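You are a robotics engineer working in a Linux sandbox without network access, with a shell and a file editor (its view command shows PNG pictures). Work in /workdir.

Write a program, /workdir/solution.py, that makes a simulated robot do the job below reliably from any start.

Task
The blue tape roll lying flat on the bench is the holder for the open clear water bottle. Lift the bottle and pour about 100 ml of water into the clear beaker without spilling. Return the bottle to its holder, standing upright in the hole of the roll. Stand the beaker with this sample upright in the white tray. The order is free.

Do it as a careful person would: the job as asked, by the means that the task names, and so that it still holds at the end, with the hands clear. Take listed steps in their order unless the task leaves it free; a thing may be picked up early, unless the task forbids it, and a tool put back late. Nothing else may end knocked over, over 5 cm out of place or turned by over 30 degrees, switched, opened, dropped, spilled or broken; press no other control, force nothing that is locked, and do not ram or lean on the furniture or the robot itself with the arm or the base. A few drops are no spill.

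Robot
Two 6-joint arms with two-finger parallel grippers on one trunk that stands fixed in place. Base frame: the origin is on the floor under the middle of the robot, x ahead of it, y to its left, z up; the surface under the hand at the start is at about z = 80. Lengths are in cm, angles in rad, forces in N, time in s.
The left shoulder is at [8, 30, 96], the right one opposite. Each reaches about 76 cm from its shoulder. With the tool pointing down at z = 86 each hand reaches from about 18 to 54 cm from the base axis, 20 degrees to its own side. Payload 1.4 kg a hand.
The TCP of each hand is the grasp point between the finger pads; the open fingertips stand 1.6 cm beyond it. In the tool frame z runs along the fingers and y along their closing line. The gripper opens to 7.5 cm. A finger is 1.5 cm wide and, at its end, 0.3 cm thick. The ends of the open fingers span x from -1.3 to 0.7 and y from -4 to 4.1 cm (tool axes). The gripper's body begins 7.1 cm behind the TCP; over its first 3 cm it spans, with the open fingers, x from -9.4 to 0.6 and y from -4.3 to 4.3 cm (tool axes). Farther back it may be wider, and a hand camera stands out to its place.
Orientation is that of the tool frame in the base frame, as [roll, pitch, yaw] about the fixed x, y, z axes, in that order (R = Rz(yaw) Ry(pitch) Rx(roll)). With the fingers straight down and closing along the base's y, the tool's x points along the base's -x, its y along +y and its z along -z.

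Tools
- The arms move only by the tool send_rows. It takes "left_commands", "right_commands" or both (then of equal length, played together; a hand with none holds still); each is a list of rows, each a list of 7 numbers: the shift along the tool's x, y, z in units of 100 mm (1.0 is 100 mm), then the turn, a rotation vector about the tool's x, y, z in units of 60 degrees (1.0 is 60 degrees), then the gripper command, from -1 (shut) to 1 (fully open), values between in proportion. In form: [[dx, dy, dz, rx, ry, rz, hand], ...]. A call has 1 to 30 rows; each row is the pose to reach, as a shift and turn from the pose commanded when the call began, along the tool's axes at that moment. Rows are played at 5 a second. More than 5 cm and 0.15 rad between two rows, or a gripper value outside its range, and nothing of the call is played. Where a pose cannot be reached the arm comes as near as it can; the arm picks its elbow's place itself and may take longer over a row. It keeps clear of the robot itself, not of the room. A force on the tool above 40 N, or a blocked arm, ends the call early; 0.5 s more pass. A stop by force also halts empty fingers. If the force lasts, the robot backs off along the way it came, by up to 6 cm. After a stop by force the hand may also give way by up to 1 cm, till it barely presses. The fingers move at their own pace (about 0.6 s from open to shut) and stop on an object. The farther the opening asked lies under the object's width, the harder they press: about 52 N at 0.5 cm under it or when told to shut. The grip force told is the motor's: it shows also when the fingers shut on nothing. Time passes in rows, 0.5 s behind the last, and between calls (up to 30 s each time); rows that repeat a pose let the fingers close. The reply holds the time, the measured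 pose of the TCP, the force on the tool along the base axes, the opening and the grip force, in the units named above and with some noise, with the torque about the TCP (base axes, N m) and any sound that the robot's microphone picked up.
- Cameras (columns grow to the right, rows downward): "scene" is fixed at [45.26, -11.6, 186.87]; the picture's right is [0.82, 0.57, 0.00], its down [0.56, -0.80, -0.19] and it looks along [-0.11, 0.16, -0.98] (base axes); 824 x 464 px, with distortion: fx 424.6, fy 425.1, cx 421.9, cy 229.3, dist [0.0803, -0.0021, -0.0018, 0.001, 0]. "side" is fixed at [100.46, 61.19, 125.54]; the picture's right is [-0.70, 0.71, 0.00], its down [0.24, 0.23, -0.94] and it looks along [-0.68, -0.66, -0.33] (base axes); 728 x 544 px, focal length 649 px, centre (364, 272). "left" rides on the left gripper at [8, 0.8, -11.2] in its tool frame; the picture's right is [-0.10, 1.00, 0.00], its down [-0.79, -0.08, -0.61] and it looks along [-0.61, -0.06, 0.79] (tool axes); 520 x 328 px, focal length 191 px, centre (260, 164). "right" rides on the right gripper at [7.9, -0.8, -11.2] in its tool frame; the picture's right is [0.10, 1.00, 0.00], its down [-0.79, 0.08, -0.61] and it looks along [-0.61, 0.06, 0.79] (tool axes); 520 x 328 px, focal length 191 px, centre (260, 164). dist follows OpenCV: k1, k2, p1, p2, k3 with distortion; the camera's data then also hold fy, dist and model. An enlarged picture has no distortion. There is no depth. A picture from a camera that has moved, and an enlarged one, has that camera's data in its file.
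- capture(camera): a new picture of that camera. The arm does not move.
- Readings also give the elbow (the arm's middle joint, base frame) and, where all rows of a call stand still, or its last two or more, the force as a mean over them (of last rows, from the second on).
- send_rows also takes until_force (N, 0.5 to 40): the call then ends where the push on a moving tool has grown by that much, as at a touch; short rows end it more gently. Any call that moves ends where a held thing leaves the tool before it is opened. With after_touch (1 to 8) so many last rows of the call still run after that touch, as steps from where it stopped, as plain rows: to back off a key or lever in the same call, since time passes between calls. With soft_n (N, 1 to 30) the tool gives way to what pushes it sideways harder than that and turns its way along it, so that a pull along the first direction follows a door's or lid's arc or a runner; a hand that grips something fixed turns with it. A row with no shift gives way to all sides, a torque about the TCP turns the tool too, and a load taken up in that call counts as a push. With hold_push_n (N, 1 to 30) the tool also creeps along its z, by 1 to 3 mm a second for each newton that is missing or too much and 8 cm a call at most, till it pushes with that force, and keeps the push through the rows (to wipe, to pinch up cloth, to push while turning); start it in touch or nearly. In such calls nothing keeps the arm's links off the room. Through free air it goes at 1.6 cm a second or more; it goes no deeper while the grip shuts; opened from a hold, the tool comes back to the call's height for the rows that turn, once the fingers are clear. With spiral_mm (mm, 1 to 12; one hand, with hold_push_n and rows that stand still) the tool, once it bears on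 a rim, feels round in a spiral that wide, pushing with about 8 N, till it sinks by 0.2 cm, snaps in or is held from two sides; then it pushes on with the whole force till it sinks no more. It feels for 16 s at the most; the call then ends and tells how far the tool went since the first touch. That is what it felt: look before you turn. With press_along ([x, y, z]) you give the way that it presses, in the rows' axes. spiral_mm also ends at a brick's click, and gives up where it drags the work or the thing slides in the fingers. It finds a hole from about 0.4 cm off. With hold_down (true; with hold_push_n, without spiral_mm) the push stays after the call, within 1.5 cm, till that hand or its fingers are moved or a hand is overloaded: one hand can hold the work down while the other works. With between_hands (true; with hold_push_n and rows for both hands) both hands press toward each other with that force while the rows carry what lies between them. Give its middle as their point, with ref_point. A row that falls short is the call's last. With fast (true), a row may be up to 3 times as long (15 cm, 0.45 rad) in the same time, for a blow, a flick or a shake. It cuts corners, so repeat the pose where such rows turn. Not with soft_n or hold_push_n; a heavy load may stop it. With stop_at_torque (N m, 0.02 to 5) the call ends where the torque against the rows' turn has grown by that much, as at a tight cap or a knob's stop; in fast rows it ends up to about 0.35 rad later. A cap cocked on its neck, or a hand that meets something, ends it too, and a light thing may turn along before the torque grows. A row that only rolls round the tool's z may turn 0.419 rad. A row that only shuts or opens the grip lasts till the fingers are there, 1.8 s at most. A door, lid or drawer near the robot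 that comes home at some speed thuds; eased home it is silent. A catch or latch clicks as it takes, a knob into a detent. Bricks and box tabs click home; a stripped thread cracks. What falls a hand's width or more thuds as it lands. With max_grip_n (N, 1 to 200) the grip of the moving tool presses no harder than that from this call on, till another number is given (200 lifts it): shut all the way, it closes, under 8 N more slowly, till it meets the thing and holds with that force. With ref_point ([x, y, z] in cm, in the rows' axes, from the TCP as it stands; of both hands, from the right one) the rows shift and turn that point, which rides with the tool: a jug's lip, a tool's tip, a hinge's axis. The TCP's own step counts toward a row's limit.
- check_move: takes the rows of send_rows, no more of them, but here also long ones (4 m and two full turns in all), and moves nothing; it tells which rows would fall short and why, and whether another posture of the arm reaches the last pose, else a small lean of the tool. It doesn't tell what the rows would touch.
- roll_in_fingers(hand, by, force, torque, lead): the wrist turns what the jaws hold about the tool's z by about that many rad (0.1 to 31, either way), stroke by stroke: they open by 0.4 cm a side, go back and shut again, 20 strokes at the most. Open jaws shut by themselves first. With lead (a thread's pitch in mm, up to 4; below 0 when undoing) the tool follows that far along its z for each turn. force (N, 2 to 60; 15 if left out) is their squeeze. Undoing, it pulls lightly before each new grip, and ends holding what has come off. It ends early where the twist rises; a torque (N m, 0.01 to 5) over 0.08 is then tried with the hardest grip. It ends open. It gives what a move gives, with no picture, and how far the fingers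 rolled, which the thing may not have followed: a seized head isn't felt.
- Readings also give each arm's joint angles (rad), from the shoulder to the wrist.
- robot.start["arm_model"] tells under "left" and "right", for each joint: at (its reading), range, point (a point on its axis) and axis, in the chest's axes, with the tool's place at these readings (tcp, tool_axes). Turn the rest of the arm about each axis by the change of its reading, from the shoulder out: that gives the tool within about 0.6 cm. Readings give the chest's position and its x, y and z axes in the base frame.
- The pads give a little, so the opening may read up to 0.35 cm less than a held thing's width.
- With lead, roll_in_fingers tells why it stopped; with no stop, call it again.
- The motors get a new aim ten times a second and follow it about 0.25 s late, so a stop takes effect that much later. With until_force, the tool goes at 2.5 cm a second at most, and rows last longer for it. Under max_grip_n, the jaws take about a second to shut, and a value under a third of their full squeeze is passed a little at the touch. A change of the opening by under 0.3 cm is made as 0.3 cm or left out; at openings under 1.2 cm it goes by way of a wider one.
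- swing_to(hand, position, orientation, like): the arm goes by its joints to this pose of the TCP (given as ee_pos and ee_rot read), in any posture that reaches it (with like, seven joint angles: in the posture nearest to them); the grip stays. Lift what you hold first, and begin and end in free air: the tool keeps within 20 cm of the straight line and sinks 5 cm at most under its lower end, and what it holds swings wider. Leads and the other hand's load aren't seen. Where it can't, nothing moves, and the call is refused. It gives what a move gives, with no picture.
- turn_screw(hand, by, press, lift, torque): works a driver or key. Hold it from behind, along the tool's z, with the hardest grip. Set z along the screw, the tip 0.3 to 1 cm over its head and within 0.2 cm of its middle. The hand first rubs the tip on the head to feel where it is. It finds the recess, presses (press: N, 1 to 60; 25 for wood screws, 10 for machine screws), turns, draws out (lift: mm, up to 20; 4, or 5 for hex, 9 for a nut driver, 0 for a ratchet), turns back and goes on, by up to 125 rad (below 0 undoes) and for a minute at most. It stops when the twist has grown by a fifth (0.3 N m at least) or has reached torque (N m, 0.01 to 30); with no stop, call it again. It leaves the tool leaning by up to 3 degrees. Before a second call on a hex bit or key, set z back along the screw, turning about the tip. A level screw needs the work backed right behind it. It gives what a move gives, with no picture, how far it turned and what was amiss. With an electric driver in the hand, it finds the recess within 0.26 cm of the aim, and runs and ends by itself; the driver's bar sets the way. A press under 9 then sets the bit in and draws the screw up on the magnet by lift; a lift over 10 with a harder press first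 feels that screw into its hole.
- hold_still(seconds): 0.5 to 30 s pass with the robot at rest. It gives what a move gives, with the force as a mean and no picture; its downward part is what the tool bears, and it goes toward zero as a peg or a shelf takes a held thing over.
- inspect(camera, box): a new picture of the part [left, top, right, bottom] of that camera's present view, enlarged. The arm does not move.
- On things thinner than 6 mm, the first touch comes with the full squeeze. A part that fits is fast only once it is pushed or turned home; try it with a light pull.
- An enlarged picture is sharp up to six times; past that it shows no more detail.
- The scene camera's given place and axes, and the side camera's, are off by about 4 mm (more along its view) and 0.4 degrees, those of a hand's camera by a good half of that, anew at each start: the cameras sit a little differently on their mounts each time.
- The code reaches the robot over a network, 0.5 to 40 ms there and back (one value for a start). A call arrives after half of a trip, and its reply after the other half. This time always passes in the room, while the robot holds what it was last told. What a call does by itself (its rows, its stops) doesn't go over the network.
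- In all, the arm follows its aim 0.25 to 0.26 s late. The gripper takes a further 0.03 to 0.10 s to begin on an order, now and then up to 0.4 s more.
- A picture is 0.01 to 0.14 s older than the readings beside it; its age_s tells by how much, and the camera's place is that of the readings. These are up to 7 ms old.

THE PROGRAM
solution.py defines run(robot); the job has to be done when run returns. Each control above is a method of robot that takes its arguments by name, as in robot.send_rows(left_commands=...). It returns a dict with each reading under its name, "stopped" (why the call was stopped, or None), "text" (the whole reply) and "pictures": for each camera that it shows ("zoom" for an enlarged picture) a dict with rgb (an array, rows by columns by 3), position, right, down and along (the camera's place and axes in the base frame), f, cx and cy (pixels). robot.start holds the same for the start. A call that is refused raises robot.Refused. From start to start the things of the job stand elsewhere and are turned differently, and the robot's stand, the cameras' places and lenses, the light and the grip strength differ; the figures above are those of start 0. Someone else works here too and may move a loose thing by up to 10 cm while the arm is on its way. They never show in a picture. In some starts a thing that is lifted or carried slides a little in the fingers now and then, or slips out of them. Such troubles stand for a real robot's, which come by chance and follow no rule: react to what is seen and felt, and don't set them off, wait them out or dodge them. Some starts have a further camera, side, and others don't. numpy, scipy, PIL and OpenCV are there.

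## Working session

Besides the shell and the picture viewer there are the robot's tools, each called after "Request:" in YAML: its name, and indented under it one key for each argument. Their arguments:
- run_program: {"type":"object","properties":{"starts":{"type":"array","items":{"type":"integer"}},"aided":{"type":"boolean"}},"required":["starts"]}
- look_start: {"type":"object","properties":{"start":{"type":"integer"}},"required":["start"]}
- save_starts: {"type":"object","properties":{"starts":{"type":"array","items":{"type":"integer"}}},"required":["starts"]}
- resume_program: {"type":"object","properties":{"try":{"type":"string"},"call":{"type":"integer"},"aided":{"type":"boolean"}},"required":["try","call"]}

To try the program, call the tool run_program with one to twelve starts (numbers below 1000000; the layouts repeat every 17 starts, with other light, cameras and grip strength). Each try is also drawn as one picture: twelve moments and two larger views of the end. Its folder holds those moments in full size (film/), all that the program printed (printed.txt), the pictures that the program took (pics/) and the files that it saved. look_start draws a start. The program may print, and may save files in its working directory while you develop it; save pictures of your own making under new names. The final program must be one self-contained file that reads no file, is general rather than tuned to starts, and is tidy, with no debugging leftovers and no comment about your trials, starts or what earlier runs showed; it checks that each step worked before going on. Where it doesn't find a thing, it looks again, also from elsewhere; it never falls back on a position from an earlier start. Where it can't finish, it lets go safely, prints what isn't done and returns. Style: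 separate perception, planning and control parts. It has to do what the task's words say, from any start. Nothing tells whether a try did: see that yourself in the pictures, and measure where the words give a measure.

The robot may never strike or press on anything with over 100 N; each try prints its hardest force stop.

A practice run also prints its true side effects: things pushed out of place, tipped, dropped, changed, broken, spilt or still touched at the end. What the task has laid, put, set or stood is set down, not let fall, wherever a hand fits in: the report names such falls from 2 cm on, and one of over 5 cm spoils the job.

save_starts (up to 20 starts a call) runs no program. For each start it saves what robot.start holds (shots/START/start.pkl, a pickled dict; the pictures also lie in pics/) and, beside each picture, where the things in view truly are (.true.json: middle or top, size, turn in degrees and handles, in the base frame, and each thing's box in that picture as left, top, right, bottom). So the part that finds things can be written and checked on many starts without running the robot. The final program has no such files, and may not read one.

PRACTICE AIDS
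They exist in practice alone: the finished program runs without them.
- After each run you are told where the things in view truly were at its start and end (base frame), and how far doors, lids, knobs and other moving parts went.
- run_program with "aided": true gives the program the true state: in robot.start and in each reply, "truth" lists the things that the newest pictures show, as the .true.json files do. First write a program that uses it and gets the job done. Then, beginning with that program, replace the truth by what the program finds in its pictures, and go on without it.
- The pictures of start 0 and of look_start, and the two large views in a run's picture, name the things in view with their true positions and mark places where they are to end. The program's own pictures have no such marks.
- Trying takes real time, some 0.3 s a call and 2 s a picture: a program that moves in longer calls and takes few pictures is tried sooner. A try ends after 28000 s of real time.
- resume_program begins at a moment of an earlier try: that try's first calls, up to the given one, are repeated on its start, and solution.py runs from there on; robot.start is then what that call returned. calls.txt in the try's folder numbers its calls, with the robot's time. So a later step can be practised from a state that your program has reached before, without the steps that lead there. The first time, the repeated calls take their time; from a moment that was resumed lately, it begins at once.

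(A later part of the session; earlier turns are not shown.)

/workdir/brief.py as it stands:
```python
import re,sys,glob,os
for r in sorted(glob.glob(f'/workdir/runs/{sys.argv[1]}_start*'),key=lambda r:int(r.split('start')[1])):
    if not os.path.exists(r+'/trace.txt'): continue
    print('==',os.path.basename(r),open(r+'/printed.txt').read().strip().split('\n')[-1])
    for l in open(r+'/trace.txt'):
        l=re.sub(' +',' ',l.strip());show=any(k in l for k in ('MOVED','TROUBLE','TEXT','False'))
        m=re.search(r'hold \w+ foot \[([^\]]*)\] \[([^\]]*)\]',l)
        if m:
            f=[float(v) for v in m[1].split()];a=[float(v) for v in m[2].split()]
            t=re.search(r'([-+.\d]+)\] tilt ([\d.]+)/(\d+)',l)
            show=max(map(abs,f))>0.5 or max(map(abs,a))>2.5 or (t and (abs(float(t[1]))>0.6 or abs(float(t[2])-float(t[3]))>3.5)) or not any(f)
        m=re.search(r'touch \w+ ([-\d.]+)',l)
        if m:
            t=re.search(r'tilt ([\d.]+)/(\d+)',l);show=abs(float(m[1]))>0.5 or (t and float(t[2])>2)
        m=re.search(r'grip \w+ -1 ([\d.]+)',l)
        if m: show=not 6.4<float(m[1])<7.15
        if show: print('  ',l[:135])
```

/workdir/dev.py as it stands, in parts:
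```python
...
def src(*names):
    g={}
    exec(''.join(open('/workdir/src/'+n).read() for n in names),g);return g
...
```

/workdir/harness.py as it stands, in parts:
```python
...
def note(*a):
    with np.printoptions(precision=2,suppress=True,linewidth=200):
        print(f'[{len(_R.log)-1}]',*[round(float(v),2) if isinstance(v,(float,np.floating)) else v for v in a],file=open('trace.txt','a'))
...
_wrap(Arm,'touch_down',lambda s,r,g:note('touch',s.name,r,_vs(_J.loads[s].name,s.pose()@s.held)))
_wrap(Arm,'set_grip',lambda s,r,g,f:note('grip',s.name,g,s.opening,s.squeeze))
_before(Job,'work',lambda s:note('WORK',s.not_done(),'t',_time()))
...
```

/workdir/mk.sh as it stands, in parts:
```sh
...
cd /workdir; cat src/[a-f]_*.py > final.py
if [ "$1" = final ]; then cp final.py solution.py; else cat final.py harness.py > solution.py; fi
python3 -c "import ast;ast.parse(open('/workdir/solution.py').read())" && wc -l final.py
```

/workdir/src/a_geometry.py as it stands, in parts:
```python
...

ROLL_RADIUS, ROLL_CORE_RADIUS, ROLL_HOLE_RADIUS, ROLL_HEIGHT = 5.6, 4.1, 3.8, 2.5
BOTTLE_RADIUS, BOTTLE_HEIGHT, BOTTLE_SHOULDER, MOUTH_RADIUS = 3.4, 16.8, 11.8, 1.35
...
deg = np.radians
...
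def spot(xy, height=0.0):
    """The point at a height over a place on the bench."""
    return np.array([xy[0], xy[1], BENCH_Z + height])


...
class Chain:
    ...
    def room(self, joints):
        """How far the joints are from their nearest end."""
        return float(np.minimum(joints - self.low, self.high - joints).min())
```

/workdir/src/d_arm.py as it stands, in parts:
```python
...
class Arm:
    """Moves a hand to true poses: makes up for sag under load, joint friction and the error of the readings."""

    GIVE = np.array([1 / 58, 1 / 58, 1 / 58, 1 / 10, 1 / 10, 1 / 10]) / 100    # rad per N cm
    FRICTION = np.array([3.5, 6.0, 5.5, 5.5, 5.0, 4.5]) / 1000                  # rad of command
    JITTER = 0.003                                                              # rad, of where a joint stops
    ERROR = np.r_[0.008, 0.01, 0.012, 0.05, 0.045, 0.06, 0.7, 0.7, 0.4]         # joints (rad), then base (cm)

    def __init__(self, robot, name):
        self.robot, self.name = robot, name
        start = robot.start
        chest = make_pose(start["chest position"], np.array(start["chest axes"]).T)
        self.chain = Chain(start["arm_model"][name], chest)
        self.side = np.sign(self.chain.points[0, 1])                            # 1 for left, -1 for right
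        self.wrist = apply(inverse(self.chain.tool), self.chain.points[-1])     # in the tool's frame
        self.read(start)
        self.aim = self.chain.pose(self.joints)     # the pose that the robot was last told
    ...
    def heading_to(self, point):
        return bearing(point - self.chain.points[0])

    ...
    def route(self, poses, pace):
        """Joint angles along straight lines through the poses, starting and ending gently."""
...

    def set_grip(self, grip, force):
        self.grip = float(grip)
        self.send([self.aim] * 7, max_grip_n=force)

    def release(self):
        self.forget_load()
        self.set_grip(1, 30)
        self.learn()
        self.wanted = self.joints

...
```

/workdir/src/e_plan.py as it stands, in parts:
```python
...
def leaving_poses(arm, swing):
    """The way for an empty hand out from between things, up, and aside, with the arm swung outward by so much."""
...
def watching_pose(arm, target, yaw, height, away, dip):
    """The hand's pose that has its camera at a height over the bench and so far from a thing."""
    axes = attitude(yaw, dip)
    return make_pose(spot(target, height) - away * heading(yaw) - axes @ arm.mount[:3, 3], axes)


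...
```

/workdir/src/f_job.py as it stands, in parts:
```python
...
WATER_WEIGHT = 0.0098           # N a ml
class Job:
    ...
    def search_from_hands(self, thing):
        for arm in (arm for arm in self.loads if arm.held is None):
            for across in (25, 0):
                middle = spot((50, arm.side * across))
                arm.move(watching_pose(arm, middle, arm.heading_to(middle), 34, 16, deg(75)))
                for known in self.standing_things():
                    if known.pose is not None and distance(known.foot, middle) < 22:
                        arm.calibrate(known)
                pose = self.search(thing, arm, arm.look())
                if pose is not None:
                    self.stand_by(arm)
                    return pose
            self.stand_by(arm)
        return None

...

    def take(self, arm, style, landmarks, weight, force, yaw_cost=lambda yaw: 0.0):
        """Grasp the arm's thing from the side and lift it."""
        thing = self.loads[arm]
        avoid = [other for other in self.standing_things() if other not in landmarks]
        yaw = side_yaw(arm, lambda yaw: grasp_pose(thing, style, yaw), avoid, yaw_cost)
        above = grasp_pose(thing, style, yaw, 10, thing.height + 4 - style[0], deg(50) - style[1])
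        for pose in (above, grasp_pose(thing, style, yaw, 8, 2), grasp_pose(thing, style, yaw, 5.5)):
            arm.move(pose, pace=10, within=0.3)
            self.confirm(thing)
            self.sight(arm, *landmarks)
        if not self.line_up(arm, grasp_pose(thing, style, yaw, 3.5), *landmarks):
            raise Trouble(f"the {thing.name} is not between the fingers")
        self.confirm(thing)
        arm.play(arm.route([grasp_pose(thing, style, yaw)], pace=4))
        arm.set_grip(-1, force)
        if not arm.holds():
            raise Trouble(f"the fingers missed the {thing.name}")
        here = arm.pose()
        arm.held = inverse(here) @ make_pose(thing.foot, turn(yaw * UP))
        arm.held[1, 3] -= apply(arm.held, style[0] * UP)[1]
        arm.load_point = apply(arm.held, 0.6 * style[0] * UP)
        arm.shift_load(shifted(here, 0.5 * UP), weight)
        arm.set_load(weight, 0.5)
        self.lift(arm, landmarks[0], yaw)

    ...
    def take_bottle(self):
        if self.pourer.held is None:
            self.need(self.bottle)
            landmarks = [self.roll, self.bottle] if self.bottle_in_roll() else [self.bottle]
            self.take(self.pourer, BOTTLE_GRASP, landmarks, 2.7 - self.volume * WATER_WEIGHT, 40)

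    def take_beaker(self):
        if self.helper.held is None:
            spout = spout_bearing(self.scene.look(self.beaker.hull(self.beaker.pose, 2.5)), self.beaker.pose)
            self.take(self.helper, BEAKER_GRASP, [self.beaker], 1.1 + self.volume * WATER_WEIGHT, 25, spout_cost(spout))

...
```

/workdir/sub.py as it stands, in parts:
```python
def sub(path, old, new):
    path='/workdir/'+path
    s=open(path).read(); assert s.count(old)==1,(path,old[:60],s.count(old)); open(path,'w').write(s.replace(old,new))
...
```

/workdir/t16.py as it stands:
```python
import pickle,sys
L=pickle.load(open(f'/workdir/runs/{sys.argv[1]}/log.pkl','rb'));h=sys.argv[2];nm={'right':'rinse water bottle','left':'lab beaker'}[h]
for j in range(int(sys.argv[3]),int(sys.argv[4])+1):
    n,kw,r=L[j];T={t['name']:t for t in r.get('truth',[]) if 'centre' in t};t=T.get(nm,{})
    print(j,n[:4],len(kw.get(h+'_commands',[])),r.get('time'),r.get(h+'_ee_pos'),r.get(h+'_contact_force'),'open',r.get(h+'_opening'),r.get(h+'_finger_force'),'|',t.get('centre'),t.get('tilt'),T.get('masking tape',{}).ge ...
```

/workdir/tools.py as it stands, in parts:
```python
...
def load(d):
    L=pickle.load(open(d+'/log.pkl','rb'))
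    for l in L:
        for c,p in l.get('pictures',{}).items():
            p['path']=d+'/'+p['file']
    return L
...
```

View /workdir/runs/018_start29/film.png

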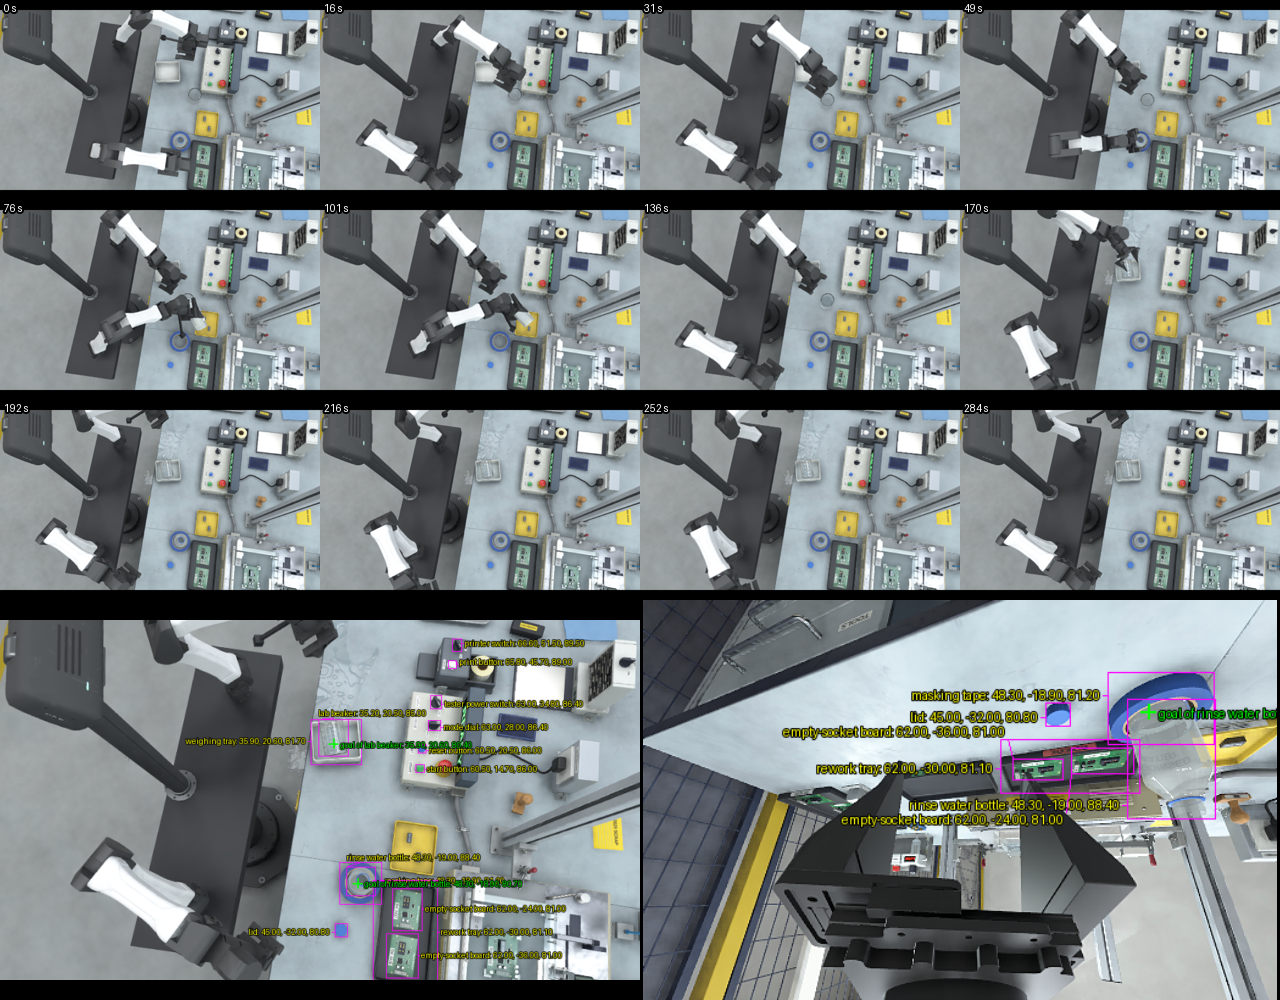

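```bash
cd /workdir && python3 t16.py 018_start29 left 133 144 | cut -c1-150; python3 t16.py 018_start33 left 108 116 | cut -c1-150; grep -h "grip left -1" runs/018*/trace.txt | tr '\n' ' '; grep -h "grip right -1" runs/018*/trace.txt | tr '\n' ' '; sed -n '/^\[142\]/,$p' runs/018_start29/trace.txt | head -32 | cut -c1-140
```

```text
133 send 7 151.6 [49.22, 2.83, 88.48] [-5.1, 2.9, -1.1] open 7.5 0.1 | [49.2, 3.1, 84.7] 0  [] 
134 send 7 153.9 [49.21, 2.79, 88.45] [-3.1, 2.1, 2.3] open 6.99 23.4 | [49.3, 3.2, 84.8] 0  [] 
135 send 6 155.6 [49.15, 2.79, 89.13] [1.4, -1.0, -4.8] open 6.99 22.5 | [49.2, 3.3, 85.3] 0  [] 
136 send 4 156.9 [49.34, 2.76, 90.8] [-0.1, -0.3, -4.9] open 6.99 22.7 | [49.4, 3.2, 86.9] 0  [] 
137 insp 0 None None None open None None | [49.4, 3.2, 86.9] 0  [] 
138 send 6 158.8 [49.23, 2.84, 92.65] [0.0, -0.2, -5.6] open 6.99 23.1 | [49.3, 3.3, 88.7] 0  [] 
139 insp 0 None None None open None None | [49.3, 3.3, 88.7] 0  [] 
140 send 8 161.0 [49.12, 2.88, 95.5] [-0.6, 0.2, -4.3] open 6.99 22.8 | [49.2, 3.3, 91.6] 0  [] 
141 insp 0 None None None open None None | [49.2, 3.3, 91.6] 0  [] 
142 send 18 165.4 [37.2, 18.99, 97.09] [2.8, -1.7, -0.6] open 4.22 0.1 | [35.2, 20.5, 85.0] 69  [] stopped in row 16 (left hand): the held thing left 
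143 send 0 167.8 [37.2, 18.98, 97.08] [0.6, -0.5, -0.4] open 0.0 44.6 | [35.2, 20.5, 85.0] 69  [] 
144 send 7 170.1 [37.21, 18.92, 97.1] [0.7, 0.6, 1.0] open 7.5 0.0 | [35.2, 20.5, 85.0] 69  [] 
108 send 7 131.7 [42.55, -2.77, 86.76] [-3.2, 2.9, -0.3] open 7.5 0.1 | [42.5, -2.9, 84.7] 0  [] 
109 send 7 133.8 [42.58, -2.82, 86.85] [-1.1, 2.3, 0.6] open 6.95 23.3 | [42.7, -2.8, 84.8] 0  [] 
110 send 6 135.5 [42.65, -2.75, 87.14] [1.2, -0.2, -4.0] open 6.95 23.3 | [42.6, -2.8, 84.9] 1  [] 
111 send 4 137.4 [42.85, -3.01, 89.19] [2.0, -0.7, -3.4] open 6.88 25.6 | [42.7, -2.7, 84.9] 1  [] 
112 insp 0 None None None open None None | [42.7, -2.7, 84.9] 1  [] 
113 send 3 138.6 [42.6, -3.27, 90.24] [2.9, -1.9, -2.7] open 6.88 25.6 | [42.5, -3.0, 85.9] 1  [] 
114 send 6 140.4 [42.27, -3.15, 89.05] [-0.5, 0.5, 2.0] open 6.88 25.3 | [42.1, -2.9, 84.8] 1  [] 
115 send 7 142.9 [42.32, -3.11, 89.07] [-0.6, -0.5, -0.7] open 7.5 0.1 | [42.1, -2.9, 84.7] 0  [] 
116 send 0 143.7 [42.32, -3.11, 89.07] [-0.3, -0.1, 0.0] open 7.5 0.1 | [42.1, -2.9, 84.7] 0  [] 
[126] grip left -1 6.88 23.5 [114] grip left -1 6.98 23.8 [121] grip left -1 6.97 21.3 [105] grip left -1 6.86 23.3 [113] grip left -1 6.99 25.4 [107] grip left -1 6.83 20.6 [134] grip left -1 6.99 23.4 [106] grip left -1 6.98 25.3 [115] grip left -1 6.83 23.4 [108] grip left -1 6.97 23.3 [109] grip left -1 6.95 23.3 [152] grip left -1 6.93 22.2 [123] grip left -1 6.93 21.2 [32] grip right -1 6.5 35.9 [30] grip right -1 6.54 35.3 [33] grip right -1 6.67 32.9 [32] grip right -1 6.5 34.9 [30] grip right -1 6.57 38.2 [34] grip right -1 6.49 37.1 [44] grip right -1 6.52 35.2 [30] grip right -1 6.59 37.0 [29] grip right -1 6.65 36.3 [29] grip right -1 6.5 34.3 [28] grip right -1 6.61 36.3 [28] grip right -1 6.5 32.3 [142] STOP stopped in row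 16 (left hand): the held thing left the tool; the commanded pose is now the measured one
[142] TROUBLE the left arm was stopped: stopped in row 16 (left hand): the held thing left the tool; the commanded pose is now the measured 
[144] grip left 1 7.5 0.0
[148] scene tape roll [ 48.72 -18.82] 0.88 vs[+0.42 +0.08]
[149] scene bottle [ 48.67 -18.82] 1.0 vs[+0.37 +0.18 +0.00] tilt 0.0/0
[150] scene beaker [72.7  13.51] 0.31 vs[+37.50 -6.99 -0.25] tilt 0.0/69
[151] scene beaker [67.93 35.82] 0.34 vs[+32.73 +15.32 -0.25] tilt 0.0/69
[152] scene beaker [ 61.02 -25.6 ] 0.38 vs[+25.82 -46.10 -0.25] tilt 0.0/69
[153] scene tray [36.48 20.64] 0.93 vs[+0.58 +0.04]
[155] cal right tape roll True [0.62 0.79] reach 2.75 [ 0.01  0.11  0.05 -0.61  1.23  0.07] [ 0.89 -0.02  0.26] d [ 0.16  0.1  -0.14]
[156] cal right bottle True [1.   0.85] reach 0.97 [ 0.02  0.16  0.   -0.62  1.18 -0.22] [ 0.76 -0.03  0.14] d [-0.12 -0.06 -0.11]
[158] right beaker [63.8 24.5] 0.39 vs[+28.60 +4.00 -0.25] tilt 0.0/69
[159] right beaker [69.38 19.29] 0.3 vs[+34.18 -1.21 -0.25] tilt 0.0/69
[160] right beaker [70.52 24.55] 0.23 vs[+35.32 +4.05 -0.25] tilt 0.0/69
[161] right beaker [69.43 35.45] 0.3 vs[+34.23 +14.95 -0.25] tilt 0.0/69
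[161] TROUBLE the right hand cannot reach a place on its way
[161] WORK ['the beaker is not in the tray'] t 184.6
[161] TROUBLE the beaker is not to be seen
[165] scene tape roll [ 48.72 -18.82] 0.88 vs[+0.42 +0.08]
[166] scene bottle [ 48.67 -18.82] 1.0 vs[+0.37 +0.18 +0.00] tilt 0.0/0
[167] scene beaker [72.7  13.52] 0.3 vs[+37.50 -6.98 -0.25] tilt 0.0/69
[168] scene beaker [67.96 35.81] 0.3 vs[+32.76 +15.31 -0.25] tilt 0.0/69
[169] scene beaker [ 64.5  -26.03] 0.3 vs[+29.30 -46.53 -0.25] tilt 0.0/69
[170] scene tray [36.48 20.64] 0.95 vs[+0.58 +0.04]
[172] cal right tape roll True [0.62 0.81] reach 1.0 [ 0.02  0.12 -0.03 -0.76  1.22 -0.15] [ 0.84 -0.04  0.21] d [0.05 0.01 0.03]
[173] cal right bottle True [1.   0.85] reach 0.97 [ 0.01  0.15 -0.05 -0.75  1.13 -0.36] [ 0.75 -0.07  0.14] d [-0.08 -0.07 -0.07]
[175] right beaker [69.46 17.31] 0.33 vs[+34.26 -3.19 -0.25] tilt 0.0/69
[176] right beaker [63.8  24.74] 0.38 vs[+28.60 +4.24 -0.25] tilt 0.0/69
[177] right beaker [69.37 33.83] 0.3 vs[+34.17 +13.33 -0.25] tilt 0.0/69
[178] right beaker [70.54 24.21] 0.25 vs[+35.34 +3.71 -0.25] tilt 0.0/69
[178] TROUBLE the right hand cannot reach a place on its way
[178] WORK ['the beaker is not in the tray'] t 196.4
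```

```bash
cd /workdir && cat > t23.py <<'E'
from dev import *
g=src('a_geometry.py','b_vision.py','c_things.py','d_arm.py','e_plan.py');globals().update(g)
class R: start=pickle.load(open('shots/3/start.pkl','rb'))
for name in ('right','left'):
    arm=Arm(R,name);arm.wanted=arm.route(leaving_poses(arm,0.45),10)[-1];rest=arm.wanted
    for h,away,dip in ((34,16,75),(30,18,75),(30,22,65),(28,24,60)):
        arm.wanted=rest;o=[]
        for xy in ((50,25),(50,0),(48,5)):
            m=spot((xy[0],arm.side*xy[1]));p=watching_pose(arm,m,arm.heading_to(m),h,away,deg(dip))
            try: j=arm.route([p],14)[-1];o.append(f"{p[:3,3]} room {arm.chain.room(j):.2f}")
            except Trouble: o.append(f'{p[:3,3]} FAIL')
        print(name,h,away,dip,*o)
E
python3 t23.py
```

```text
right 34 16 75 [ 44.54 -24.88 105.35] room 0.06 [ 45.12  -2.44 105.35] FAIL [ 42.97  -7.14 105.35] FAIL
right 30 18 75 [ 42.55 -25.11 101.35] room 0.28 [ 43.46  -3.57 101.35] FAIL [ 41.26  -8.16 101.35] room 0.19
right 30 22 65 [ 39.91 -25.41 103.32] room 0.46 [ 41.27  -5.07 103.32] room 0.37 [ 38.97  -9.52 103.32] room 0.43
right 28 24 60 [ 38.46 -25.58 102.39] room 0.61 [ 40.06  -5.89 102.39] room 0.58 [ 37.71 -10.27 102.39] room 0.61
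left 34 16 75 [ 44.43  24.88 105.13] room 0.07 [ 45.02   2.49 105.13] FAIL [ 42.88   7.18 105.13] FAIL
left 30 18 75 [ 42.45  25.1  101.13] room 0.30 [ 43.37   3.61 101.13] room 0.00 [ 41.16   8.2  101.13] room 0.21
left 30 22 65 [ 39.84  25.4  103.09] room 0.47 [ 41.2    5.09 103.09] room 0.38 [ 38.91   9.54 103.09] room 0.44
left 28 24 60 [ 38.41  25.56 102.15] room 0.61 [ 40.01   5.9  102.15] room 0.59 [ 37.67  10.28 102.15] room 0.62
```

```bash
cd /workdir && python3 - <<'E'
from sub import *
sub('src/f_job.py','arm.heading_to(middle), 34, 16, deg(75))','arm.heading_to(middle), 30, 22, deg(65))')
sub('src/a_geometry.py','ROLL_RADIUS, ROLL_CORE_RADIUS, ROLL_HOLE_RADIUS, ROLL_HEIGHT = 5.6, 4.1, 3.8, 2.5','ROLL_RADIUS, ROLL_CORE_RADIUS, ROLL_HEIGHT = 5.6, 4.1, 2.5')
sub('src/f_job.py','landmarks, weight, force, yaw_cost','landmarks, weight, yaw_cost')
sub('src/f_job.py','arm.set_grip(-1, force)','arm.set_grip(-1)')
sub('src/f_job.py','2.7 - self.volume * WATER_WEIGHT, 40)','2.7 - self.volume * WATER_WEIGHT)')
sub('src/f_job.py','1.1 + self.volume * WATER_WEIGHT, 25, ','1.1 + self.volume * WATER_WEIGHT, ')
sub('src/d_arm.py','def set_grip(self, grip, force):','def set_grip(self, grip):')
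sub('src/d_arm.py','max_grip_n=force','max_grip_n=self.SQUEEZE')
sub('src/d_arm.py','self.set_grip(1, 30)','self.set_grip(1)')
sub('src/d_arm.py','''# joints (rad), then base (cm)
''','''# joints (rad), then base (cm)
    SQUEEZE = 50                                                                # N
''')
sub('harness.py',"lambda s,r,g,f:note('grip'","lambda s,r,g:note('grip'")
E
./mk.sh
```

```text
1297 final.py
```

Request:
run_program:
  starts: [0,4,15,21,29,33]
  aided: true

```text
start 0: the program ran to its end; ended at 162 s after 129 calls; force stops 0; side effects: none; picture: runs/019_start0/film.png
truly, at the start (base frame, cm): rinse water bottle middle [58.0, -19.0, 88.4], turned 90.0 degrees; lab beaker middle [44.6, -1.1, 84.7], turned -160.0 degrees; masking tape middle [58.5, -19.0, 81.2], turned 90.0 degrees; weighing tray top [51.1, 27.9, 80.4], turned 143.0 degrees; weighing tray middle [51.1, 27.9, 81.7], turned 143.0 degrees; lid middle [55.0, -32.0, 80.8], turned 90.0 degrees; reset button middle [70.5, 20.5, 86.0], slid to -0.0 (shut 0.0, open 0.4); rework tray middle [72.0, -30.0, 81.1], turned 90.0 degrees; mode dial middle [73.0, 28.0, 86.4], turned to 0.0 degrees (shut 0.0, open 120.0); empty-socket board middle [72.0, -24.0, 81.0], turned 90.0 degrees; tester power switch middle [73.0, 34.8, 86.4], turned to 60.0 degrees (shut 0.0, open 60.0); empty-socket board middle [72.0, -36.0, 81.0], turned 88.0 degrees; start button middle [70.5, 14.7, 86.0], slid to -0.0 (shut 0.0, open 0.4); print button middle [75.8, 45.7, 89.0], slid to -0.0 (shut 0.0, open 0.4); emergency stop button middle [77.0, 15.5, 87.8], slid to 0.0 (shut 0.0, open 0.8); plug-in relay middle [73.5, -9.5, 81.0], turned 90.0 degrees
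truly, at the end (base frame, cm): rinse water bottle middle [58.4, -18.9, 88.4], turned 87.0 degrees; lab beaker middle [51.9, 28.0, 85.1], turned -130.0 degrees; masking tape middle [58.3, -18.9, 81.2], turned 90.0 degrees; weighing tray top [51.1, 27.9, 80.4], turned 143.0 degrees; weighing tray middle [51.1, 27.9, 81.7], turned 143.0 degrees; lid middle [55.0, -32.0, 80.8], turned 90.0 degrees
truly, parts that move: reset button slides from 0 (shut) to 4 (open) mm: -0 at the start, -0 to -0 on the way, -0 at the end; mode dial turns from 0 (shut) to 120 (open) degrees: 0 at the start, 0 to 0 on the way, 0 at the end; tester power switch turns from 0 (shut) to 60 (open) degrees: 60 at the start, 60 to 60 on the way, 60 at the end; start button slides from 0 (shut) to 4 (open) mm: -0 at the start, -0 to -0 on the way, -0 at the end; print button slides from 0 (shut) to 4 (open) mm: -0 at the start, -0 to -0 on the way, -0 at the end; emergency stop button slides from 0 (shut) to 8 (open) mm: 0 at the start, 0 to 0 on the way, 0 at the end; printer switch turns from 0 (shut) to 60 (open) degrees: 60 at the start, 60 to 60 on the way, 60 at the end
Done, with 104 ml in the beaker.

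start 4: the program ran to its end; ended at 226 s after 180 calls; force stops 0; side effects: none; picture: runs/019_start4/film.png
truly, at the start (base frame, cm): rinse water bottle middle [43.0, -19.0, 88.4], turned 90.0 degrees; lab beaker middle [43.1, 2.8, 84.7], turned 54.0 degrees; masking tape middle [43.5, -19.0, 81.2], turned 90.0 degrees; weighing tray top [42.1, 23.1, 80.4], turned 17.0 degrees; lid middle [40.0, -32.0, 80.8], turned 90.0 degrees; weighing tray middle [42.1, 23.1, 81.7], turned 17.0 degrees; mode dial middle [58.0, 28.0, 86.4], turned to 0.0 degrees (shut 0.0, open 120.0); reset button middle [55.5, 20.5, 86.0], slid to -0.0 (shut 0.0, open 0.4); tester power switch middle [58.0, 34.8, 86.4], turned to 60.0 degrees (shut 0.0, open 60.0); rework tray middle [57.0, -30.0, 81.1], turned 90.0 degrees; empty-socket board middle [57.0, -24.0, 81.0], turned 90.0 degrees; empty-socket board middle [57.0, -36.0, 81.0], turned 88.0 degrees; start button middle [55.5, 14.7, 86.0], slid to -0.0 (shut 0.0, open 0.4); print button middle [60.8, 45.7, 89.0], slid to -0.0 (shut 0.0, open 0.4); emergency stop button middle [62.0, 15.5, 87.8], slid to 0.0 (shut 0.0, open 0.8); plug-in relay middle [58.5, -9.5, 81.0], turned 90.0 degrees
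truly, at the end (base frame, cm): rinse water bottle middle [43.6, -18.9, 88.4], turned 96.0 degrees; lab beaker middle [42.1, 23.0, 85.1], turned 47.0 degrees; masking tape middle [43.3, -18.9, 81.2], turned 91.0 degrees; weighing tray top [42.1, 23.1, 80.4], turned 17.0 degrees; lid middle [40.0, -32.0, 80.8], turned 90.0 degrees; weighing tray middle [42.1, 23.1, 81.7], turned 17.0 degrees; tester power switch middle [58.0, 34.8, 86.4], turned to 60.0 degrees (shut 0.0, open 60.0); bench scale tare button middle [52.4, 67.5, 81.9], slid to -0.0 (shut 0.0, open 0.2); print button middle [60.8, 45.7, 89.0], slid to -0.0 (shut 0.0, open 0.4); empty-socket board middle [57.0, -36.0, 81.0], turned 88.0 degrees; printer switch middle [61.6, 51.5, 89.5], turned to 60.0 degrees (shut 0.0, open 60.0); pass tray middle [57.0, -59.0, 81.1], turned 90.0 degrees
truly, parts that move: mode dial turns from 0 (shut) to 120 (open) degrees: 0 at the start, 0 to 0 on the way, 0 at the end; reset button slides from 0 (shut) to 4 (open) mm: -0 at the start, -0 to -0 on the way, -0 at the end; tester power switch turns from 0 (shut) to 60 (open) degrees: 60 at the start, 60 to 60 on the way, 60 at the end; start button slides from 0 (shut) to 4 (open) mm: -0 at the start, -0 to -0 on the way, -0 at the end; print button slides from 0 (shut) to 4 (open) mm: -0 at the start, -0 to -0 on the way, -0 at the end; emergency stop button slides from 0 (shut) to 8 (open) mm: 0 at the start, 0 to 0 on the way, 0 at the end; printer switch turns from 0 (shut) to 60 (open) degrees: 60 at the start, 60 to 60 on the way, 60 at the end; outer clamp bar turns from 0 (shut) to 88 (open) degrees: 0 at the start, 0 to 0 on the way, 0 at the end
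Trouble: the bottle slid in the fingers
Done, with 99 ml in the beaker.

start 15: the program ran to its end; ended at 152 s after 129 calls; force stops 0; side effects: none; picture: runs/019_start15/film.png
truly, at the start (base frame, cm): rinse water bottle middle [58.0, -19.0, 88.4], turned 90.0 degrees; lab beaker middle [45.6, -1.7, 84.7], turned 138.0 degrees; masking tape middle [58.5, -19.0, 81.2], turned 90.0 degrees; weighing tray top [57.1, 15.5, 80.4], turned 72.0 degrees; lid middle [55.0, -32.0, 80.8], turned 90.0 degrees; weighing tray middle [57.1, 15.5, 81.7], turned 72.0 degrees; reset button middle [70.5, 20.5, 86.0], slid to -0.0 (shut 0.0, open 0.4); rework tray middle [72.0, -30.0, 81.1], turned 90.0 degrees; empty-socket board middle [72.0, -24.0, 81.0], turned 90.0 degrees; empty-socket board middle [72.0, -36.0, 81.0], turned 88.0 degrees; mode dial middle [73.0, 28.0, 86.4], turned to 0.0 degrees (shut 0.0, open 120.0); tester power switch middle [73.0, 34.8, 86.4], turned to 60.0 degrees (shut 0.0, open 60.0); start button middle [70.5, 14.7, 86.0], slid to -0.0 (shut 0.0, open 0.4); print button middle [75.8, 45.7, 89.0], slid to -0.0 (shut 0.0, open 0.4); plug-in relay middle [73.5, -9.5, 81.0], turned 90.0 degrees; emergency stop button middle [77.0, 15.5, 87.8], slid to 0.0 (shut 0.0, open 0.8)
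truly, at the end (base frame, cm): rinse water bottle middle [58.6, -19.0, 88.4], turned 98.0 degrees; lab beaker middle [57.3, 15.4, 85.1], turned 159.0 degrees; masking tape middle [58.5, -19.0, 81.2], turned 90.0 degrees; weighing tray top [57.1, 15.5, 80.4], turned 72.0 degrees; lid middle [55.0, -32.0, 80.8], turned 90.0 degrees
truly, parts that move: reset button slides from 0 (shut) to 4 (open) mm: -0 at the start, -0 to -0 on the way, -0 at the end; mode dial turns from 0 (shut) to 120 (open) degrees: 0 at the start, 0 to 0 on the way, 0 at the end; tester power switch turns from 0 (shut) to 60 (open) degrees: 60 at the start, 60 to 60 on the way, 60 at the end; start button slides from 0 (shut) to 4 (open) mm: -0 at the start, -0 to -0 on the way, -0 at the end; print button slides from 0 (shut) to 4 (open) mm: -0 at the start, -0 to -0 on the way, -0 at the end; emergency stop button slides from 0 (shut) to 8 (open) mm: 0 at the start, 0 to 0 on the way, 0 at the end; printer switch turns from 0 (shut) to 60 (open) degrees: 60 at the start, 60 to 60 on the way, 60 at the end; outer clamp bar turns from 0 (shut) to 88 (open) degrees: 0 at the start, 0 to 0 on the way, 0 at the end
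Trouble: the beaker has been moved
Done, with 170 ml in the beaker.

start 21: the program ran to its end; ended at 219 s after 170 calls; force stops 0; side effects: none; picture: runs/019_start21/film.png
truly, at the start (base frame, cm): rinse water bottle middle [43.0, -19.0, 88.4], turned 90.0 degrees; lab beaker middle [43.1, 2.8, 84.7], turned 54.0 degrees; masking tape middle [43.5, -19.0, 81.2], turned 90.0 degrees; weighing tray top [42.1, 23.1, 80.4], turned 17.0 degrees; lid middle [40.0, -32.0, 80.8], turned 90.0 degrees; weighing tray middle [42.1, 23.1, 81.7], turned 17.0 degrees; mode dial middle [58.0, 28.0, 86.4], turned to 0.0 degrees (shut 0.0, open 120.0); reset button middle [55.5, 20.5, 86.0], slid to -0.0 (shut 0.0, open 0.4); tester power switch middle [58.0, 34.8, 86.4], turned to 60.0 degrees (shut 0.0, open 60.0); rework tray middle [57.0, -30.0, 81.1], turned 90.0 degrees; empty-socket board middle [57.0, -24.0, 81.0], turned 90.0 degrees; empty-socket board middle [57.0, -36.0, 81.0], turned 88.0 degrees; start button middle [55.5, 14.7, 86.0], slid to -0.0 (shut 0.0, open 0.4); print button middle [60.8, 45.7, 89.0], slid to -0.0 (shut 0.0, open 0.4); emergency stop button middle [62.0, 15.5, 87.8], slid to 0.0 (shut 0.0, open 0.8); plug-in relay middle [58.5, -9.5, 81.0], turned 90.0 degrees
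truly, at the end (base frame, cm): rinse water bottle middle [43.6, -18.9, 88.4], turned 91.0 degrees; lab beaker middle [42.6, 22.8, 85.1], turned 89.0 degrees; masking tape middle [43.5, -19.0, 81.2], turned 89.0 degrees; weighing tray top [42.1, 23.1, 80.4], turned 17.0 degrees; lid middle [40.0, -32.0, 80.8], turned 90.0 degrees; weighing tray middle [42.1, 23.1, 81.7], turned 17.0 degrees; print button middle [60.8, 45.7, 89.0], slid to -0.0 (shut 0.0, open 0.4); tester power switch middle [58.0, 34.8, 86.4], turned to 60.0 degrees (shut 0.0, open 60.0); empty-socket board middle [57.0, -36.0, 81.0], turned 88.0 degrees; printer switch middle [61.6, 51.5, 89.5], turned to 60.0 degrees (shut 0.0, open 60.0); pass tray middle [57.0, -59.0, 81.1], turned 90.0 degrees; mode dial middle [58.0, 28.0, 86.4], turned to 0.0 degrees (shut 0.0, open 120.0)
truly, parts that move: mode dial turns from 0 (shut) to 120 (open) degrees: 0 at the start, 0 to 0 on the way, 0 at the end; reset button slides from 0 (shut) to 4 (open) mm: -0 at the start, -0 to -0 on the way, -0 at the end; tester power switch turns from 0 (shut) to 60 (open) degrees: 60 at the start, 60 to 60 on the way, 60 at the end; start button slides from 0 (shut) to 4 (open) mm: -0 at the start, -0 to -0 on the way, -0 at the end; print button slides from 0 (shut) to 4 (open) mm: -0 at the start, -0 to -0 on the way, -0 at the end; emergency stop button slides from 0 (shut) to 8 (open) mm: 0 at the start, 0 to 0 on the way, 0 at the end; printer switch turns from 0 (shut) to 60 (open) degrees: 60 at the start, 60 to 60 on the way, 60 at the end; outer clamp bar turns from 0 (shut) to 88 (open) degrees: 0 at the start, 0 to 0 on the way, 0 at the end
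Trouble: the bottle slid in the fingers
Done, with 98 ml in the beaker.

start 29: the program ran to its end; ended at 301 s after 259 calls; force stops 0; side effects: none; picture: runs/019_start29/film.png
truly, at the start (base frame, cm): rinse water bottle middle [48.0, -19.0, 88.4], turned 90.0 degrees; lab beaker middle [52.6, 6.7, 84.7], turned 20.0 degrees; masking tape middle [48.5, -19.0, 81.2], turned 90.0 degrees; weighing tray top [35.9, 19.8, 80.4], turned 11.0 degrees; lid middle [45.0, -32.0, 80.8], turned 90.0 degrees; weighing tray middle [35.9, 19.8, 81.7], turned 11.0 degrees; reset button middle [60.5, 20.5, 86.0], slid to -0.0 (shut 0.0, open 0.4); mode dial middle [63.0, 28.0, 86.4], turned to 0.0 degrees (shut 0.0, open 120.0); tester power switch middle [63.0, 34.8, 86.4], turned to 60.0 degrees (shut 0.0, open 60.0); rework tray middle [62.0, -30.0, 81.1], turned 90.0 degrees; empty-socket board middle [62.0, -24.0, 81.0], turned 90.0 degrees; empty-socket board middle [62.0, -36.0, 81.0], turned 88.0 degrees; start button middle [60.5, 14.7, 86.0], slid to -0.0 (shut 0.0, open 0.4); print button middle [65.8, 45.7, 89.0], slid to -0.0 (shut 0.0, open 0.4); emergency stop button middle [67.0, 15.5, 87.8], slid to 0.0 (shut 0.0, open 0.8); plug-in relay middle [63.5, -9.5, 81.0], turned 90.0 degrees
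truly, at the end (base frame, cm): rinse water bottle middle [48.4, -18.8, 88.4], turned 89.0 degrees; lab beaker middle [36.6, 19.1, 85.1], turned 7.0 degrees; masking tape middle [48.3, -19.0, 81.2], turned 90.0 degrees; weighing tray top [35.9, 19.8, 80.4], turned 11.0 degrees; lid middle [45.0, -32.0, 80.8], turned 90.0 degrees; weighing tray middle [35.9, 19.8, 81.7], turned 11.0 degrees; tester power switch middle [63.0, 34.8, 86.4], turned to 60.0 degrees (shut 0.0, open 60.0); mode dial middle [63.0, 28.0, 86.4], turned to 0.0 degrees (shut 0.0, open 120.0); print button middle [65.8, 45.7, 89.0], slid to -0.0 (shut 0.0, open 0.4); empty-socket board middle [62.0, -36.0, 81.0], turned 88.0 degrees; reset button middle [60.5, 20.5, 86.0], slid to -0.0 (shut 0.0, open 0.4); rework tray middle [62.0, -30.0, 81.1], turned 90.0 degrees; printer switch middle [66.6, 51.5, 89.5], turned to 60.0 degrees (shut 0.0, open 60.0); empty-socket board middle [62.0, -24.0, 81.0], turned 90.0 degrees; start button middle [60.5, 14.7, 86.0], slid to -0.0 (shut 0.0, open 0.4)
truly, parts that move: reset button slides from 0 (shut) to 4 (open) mm: -0 at the start, -0 to -0 on the way, -0 at the end; mode dial turns from 0 (shut) to 120 (open) degrees: 0 at the start, 0 to 0 on the way, 0 at the end; tester power switch turns from 0 (shut) to 60 (open) degrees: 60 at the start, 60 to 60 on the way, 60 at the end; start button slides from 0 (shut) to 4 (open) mm: -0 at the start, -0 to -0 on the way, -0 at the end; print button slides from 0 (shut) to 4 (open) mm: -0 at the start, -0 to -0 on the way, -0 at the end; emergency stop button slides from 0 (shut) to 8 (open) mm: 0 at the start, 0 to 0 on the way, 0 at the end; printer switch turns from 0 (shut) to 60 (open) degrees: 60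 at the start, 60 to 60 on the way, 60 at the end; outer clamp bar turns from 0 (shut) to 88 (open) degrees: 0 at the start, 0 to 0 on the way, 0 at the end
Trouble: the left arm was stopped: stopped in row 6 (left hand): the held thing left the tool; the commanded pose is now the measured one
Trouble: the left arm was stopped: stopped in row 6 (left hand): the held thing left the tool; the commanded pose is now the measured one
Trouble: the beaker slid in the fingers
Done, with 99 ml in the beaker.

start 33: the program ran to its end; ended at 166 s after 133 calls; force stops 0; side effects: none; picture: runs/019_start33/film.png
truly, at the start (base frame, cm): rinse water bottle middle [48.0, -24.0, 88.4], turned 90.0 degrees; lab beaker middle [42.5, -2.9, 84.7], turned -114.0 degrees; masking tape middle [48.5, -24.0, 81.2], turned 90.0 degrees; weighing tray top [46.9, 26.1, 80.4], turned -31.0 degrees; weighing tray middle [46.9, 26.1, 81.7], turned -31.0 degrees; lid middle [45.0, -37.0, 80.8], turned 90.0 degrees; tester power switch middle [63.0, 29.8, 86.4], turned to 60.0 degrees (shut 0.0, open 60.0); mode dial middle [63.0, 23.0, 86.4], turned to 0.0 degrees (shut 0.0, open 120.0); reset button middle [60.5, 15.5, 86.0], slid to -0.0 (shut 0.0, open 0.4); print button middle [65.8, 40.7, 89.0], slid to -0.0 (shut 0.0, open 0.4); start button middle [60.5, 9.7, 86.0], slid to -0.0 (shut 0.0, open 0.4); printer switch middle [66.6, 46.5, 89.5], turned to 60.0 degrees (shut 0.0, open 60.0); empty-socket board middle [62.0, -29.0, 81.0], turned 90.0 degrees; rework tray middle [62.0, -35.0, 81.1], turned 90.0 degrees; emergency stop button middle [67.0, 10.5, 87.8], slid to 0.0 (shut 0.0, open 0.8); empty-socket board middle [62.0, -41.0, 81.0], turned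 88.0 degrees
truly, at the end (base frame, cm): rinse water bottle middle [48.5, -24.2, 88.4], turned 89.0 degrees; lab beaker middle [47.1, 25.9, 85.1], turned -58.0 degrees; masking tape middle [48.3, -24.0, 81.2], turned 90.0 degrees; weighing tray top [46.9, 26.1, 80.4], turned -31.0 degrees; lid middle [45.0, -37.0, 80.8], turned 90.0 degrees; weighing tray middle [46.9, 26.1, 81.7], turned -31.0 degrees; tester power switch middle [63.0, 29.8, 86.4], turned to 60.0 degrees (shut 0.0, open 60.0); empty-socket board middle [62.0, -41.0, 81.0], turned 88.0 degrees; print button middle [65.8, 40.7, 89.0], slid to -0.0 (shut 0.0, open 0.4); rework tray middle [62.0, -35.0, 81.1], turned 90.0 degrees; empty-socket board middle [62.0, -29.0, 81.0], turned 90.0 degrees; printer switch middle [66.6, 46.5, 89.5], turned to 60.0 degrees (shut 0.0, open 60.0); bench scale tare button middle [57.4, 62.5, 81.9], slid to -0.0 (shut 0.0, open 0.2); mode dial middle [63.0, 23.0, 86.4], turned to 0.0 degrees (shut 0.0, open 120.0)
truly, parts that move: tester power switch turns from 0 (shut) to 60 (open) degrees: 60 at the start, 60 to 60 on the way, 60 at the end; mode dial turns from 0 (shut) to 120 (open) degrees: 0 at the start, 0 to 0 on the way, 0 at the end; reset button slides from 0 (shut) to 4 (open) mm: -0 at the start, -0 to -0 on the way, -0 at the end; print button slides from 0 (shut) to 4 (open) mm: -0 at the start, -0 to -0 on the way, -0 at the end; start button slides from 0 (shut) to 4 (open) mm: -0 at the start, -0 to -0 on the way, -0 at the end; printer switch turns from 0 (shut) to 60 (open) degrees: 60 at the start, 60 to 60 on the way, 60 at the end; emergency stop button slides from 0 (shut) to 8 (open) mm: 0 at the start, 0 to 0 on the way, 0 at the end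; bench scale tare button slides from 0 (shut) to 2 (open) mm: -0 at the start, -0 to -0 on the way, -0 at the end
Done, with 94 ml in the beaker.
```

```bash
cd /workdir && python3 brief.py 019; grep "pour t" runs/019_start15/trace.txt | cut -c1-130; cat t18.py; c=$(grep "pour t" runs/019_start15/trace.txt | sed 's/\[\([0-9]*\)\].*/\1/' | tail -6 | tr '\n' ',' ); python3 t6.py 3 640 019_start15:$c
```

```text
== 019_start0 Done, with 104 ml in the beaker.
   [104] hold beaker foot [-0.37 0.13 0.06] [0.51 2.63 0.1 ] W 2.11 open 6.91 vs[-0.26 -0.31 +0.22] tilt 2.2/0
   [120] touch left 0.19 vs[-0.32 -0.57 +0.04] tilt 1.2/3
== 019_start4 Done, with 99 ml in the beaker.
   [36] hold bottle foot [-1.52 0.2 -3.42] [-0.05 2.84 -0.09] W 2.7 open 6.45 vs[+0.61 +0.15 +0.04] tilt 0.8/1
   [39] TROUBLE the bottle slid in the fingers
== 019_start15 Done, with 170 ml in the beaker.
   [14] TROUBLE the beaker has been moved
   [72] hold bottle foot [ 0. -0. -0.] [-0.03 -0.02 -0.01] W 0.5 open 6.58 vs[-0.68 -0.54 -0.13] tilt 0.6/1
   [102] hold beaker foot [-0.3 -0. 0.17] [-0. 2.9 -0.01] W 2.76 open 6.94 vs[-0.41 -0.25 +0.24] tilt 0.6/3
   [120] touch left 0.18 vs[-0.24 -0.55 -0.08] tilt 0.8/4
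== 019_start21 Done, with 98 ml in the beaker.
   [33] hold bottle foot [-1.43 0.07 -3.4 ] [0.42 2.74 0.08] W 2.7 open 6.51 vs[-0.21 -0.09 -0.01] tilt 0.4/0
   [36] TROUBLE the bottle slid in the fingers
   [111] hold bottle foot [ 0.27 -0.03 -1.05] [-0.26 -3.06 -0.05] W 1.22 open 6.49 vs[-0.21 -0.00 +0.11] tilt 3.0/3
   [144] hold beaker foot [ 0.55 0.15 -0.11] [0.15 1.76 0.03] W 2.06 open 7.08 vs[-0.32 -0.28 -0.09] tilt 1.7/1
   [161] touch left -0.11 vs[-0.41 +0.27 -0.25] tilt 0.9/4
== 019_start29 Done, with 99 ml in the beaker.
   [84] hold bottle foot [ 1.33 -0.05 -1.77] [-0.5 -8.76 -0.12] W 1.55 open 6.52 vs[+0.46 -0.05 +0.14] tilt 8.7/10
   [122] hold beaker foot [-0.52 0.09 -0.05] [-0.16 2.73 -0.04] W 2.07 open 6.75 vs[+0.49 +0.35 +0.21] tilt 2.2/1
   [123] TROUBLE the left arm was stopped: stopped in row 6 (left hand): the held thing left the tool; the commanded pose is now the measu
   [170] TROUBLE the left arm was stopped: stopped in row 6 (left hand): the held thing left the tool; the commanded pose is now the measu
   [204] hold beaker foot [-0.2 -0. -2.15] [-0.15 -1.85 -0.04] W 2.07 open 6.86 vs[+1.04 -0.04 +0.44] tilt 3.3/1
   [207] touch left 0.52 vs[+0.93 -0.02 +0.28] tilt 0.5/4
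   [208] TROUBLE the beaker slid in the fingers
   [250] touch left 0.29 vs[+0.88 -0.05 +0.14] tilt 1.8/3
== 019_start33 Done, with 94 ml in the beaker.
   [125] touch left -0.25 vs[-0.13 -0.71 -0.40] tilt 0.3/3
[61] pour t 70.2 56 [ 0.27  0.14 -0.97] 169.51 169.51 W 0.5 vs[-0.71 -0.63 +0.71] tilt 55.9/57
from dev import *
import sys
from mont import mont
g=src('a_geometry.py','b_vision.py','c_things.py');globals().update(g)
ims=[]
for run in sys.argv[1:]:
    X,L,m=views(run);W=[x for x in X if x['tag']=='water']
    if not W: continue
    x=W[-1];c=min(k for k in m if k>x['call']);v=View(loadpic(m[c])).placed(x['pose'])
    px=v.project(Thing(0,0,0,0,3.5,7.5).hull(x['beaker'],.2));lo=np.maximum(px.min(0).astype(int),0);hi=px.max(0).astype(int)
    im=cv2.resize(v.rgb[lo[1]:hi[1],lo[0]:hi[0],::-1],(315,420),interpolation=cv2.INTER_CUBIC)[::-1,::-1].copy()
    cv2.putText(im,run.split('_')[1]+' %.0f'%(water_seen(v,x['beaker'],0,170) or 0),(3,18),0,.6,(0,0,255),2);ims.append(im)
mont(ims,6,'v/a.png',315)
```

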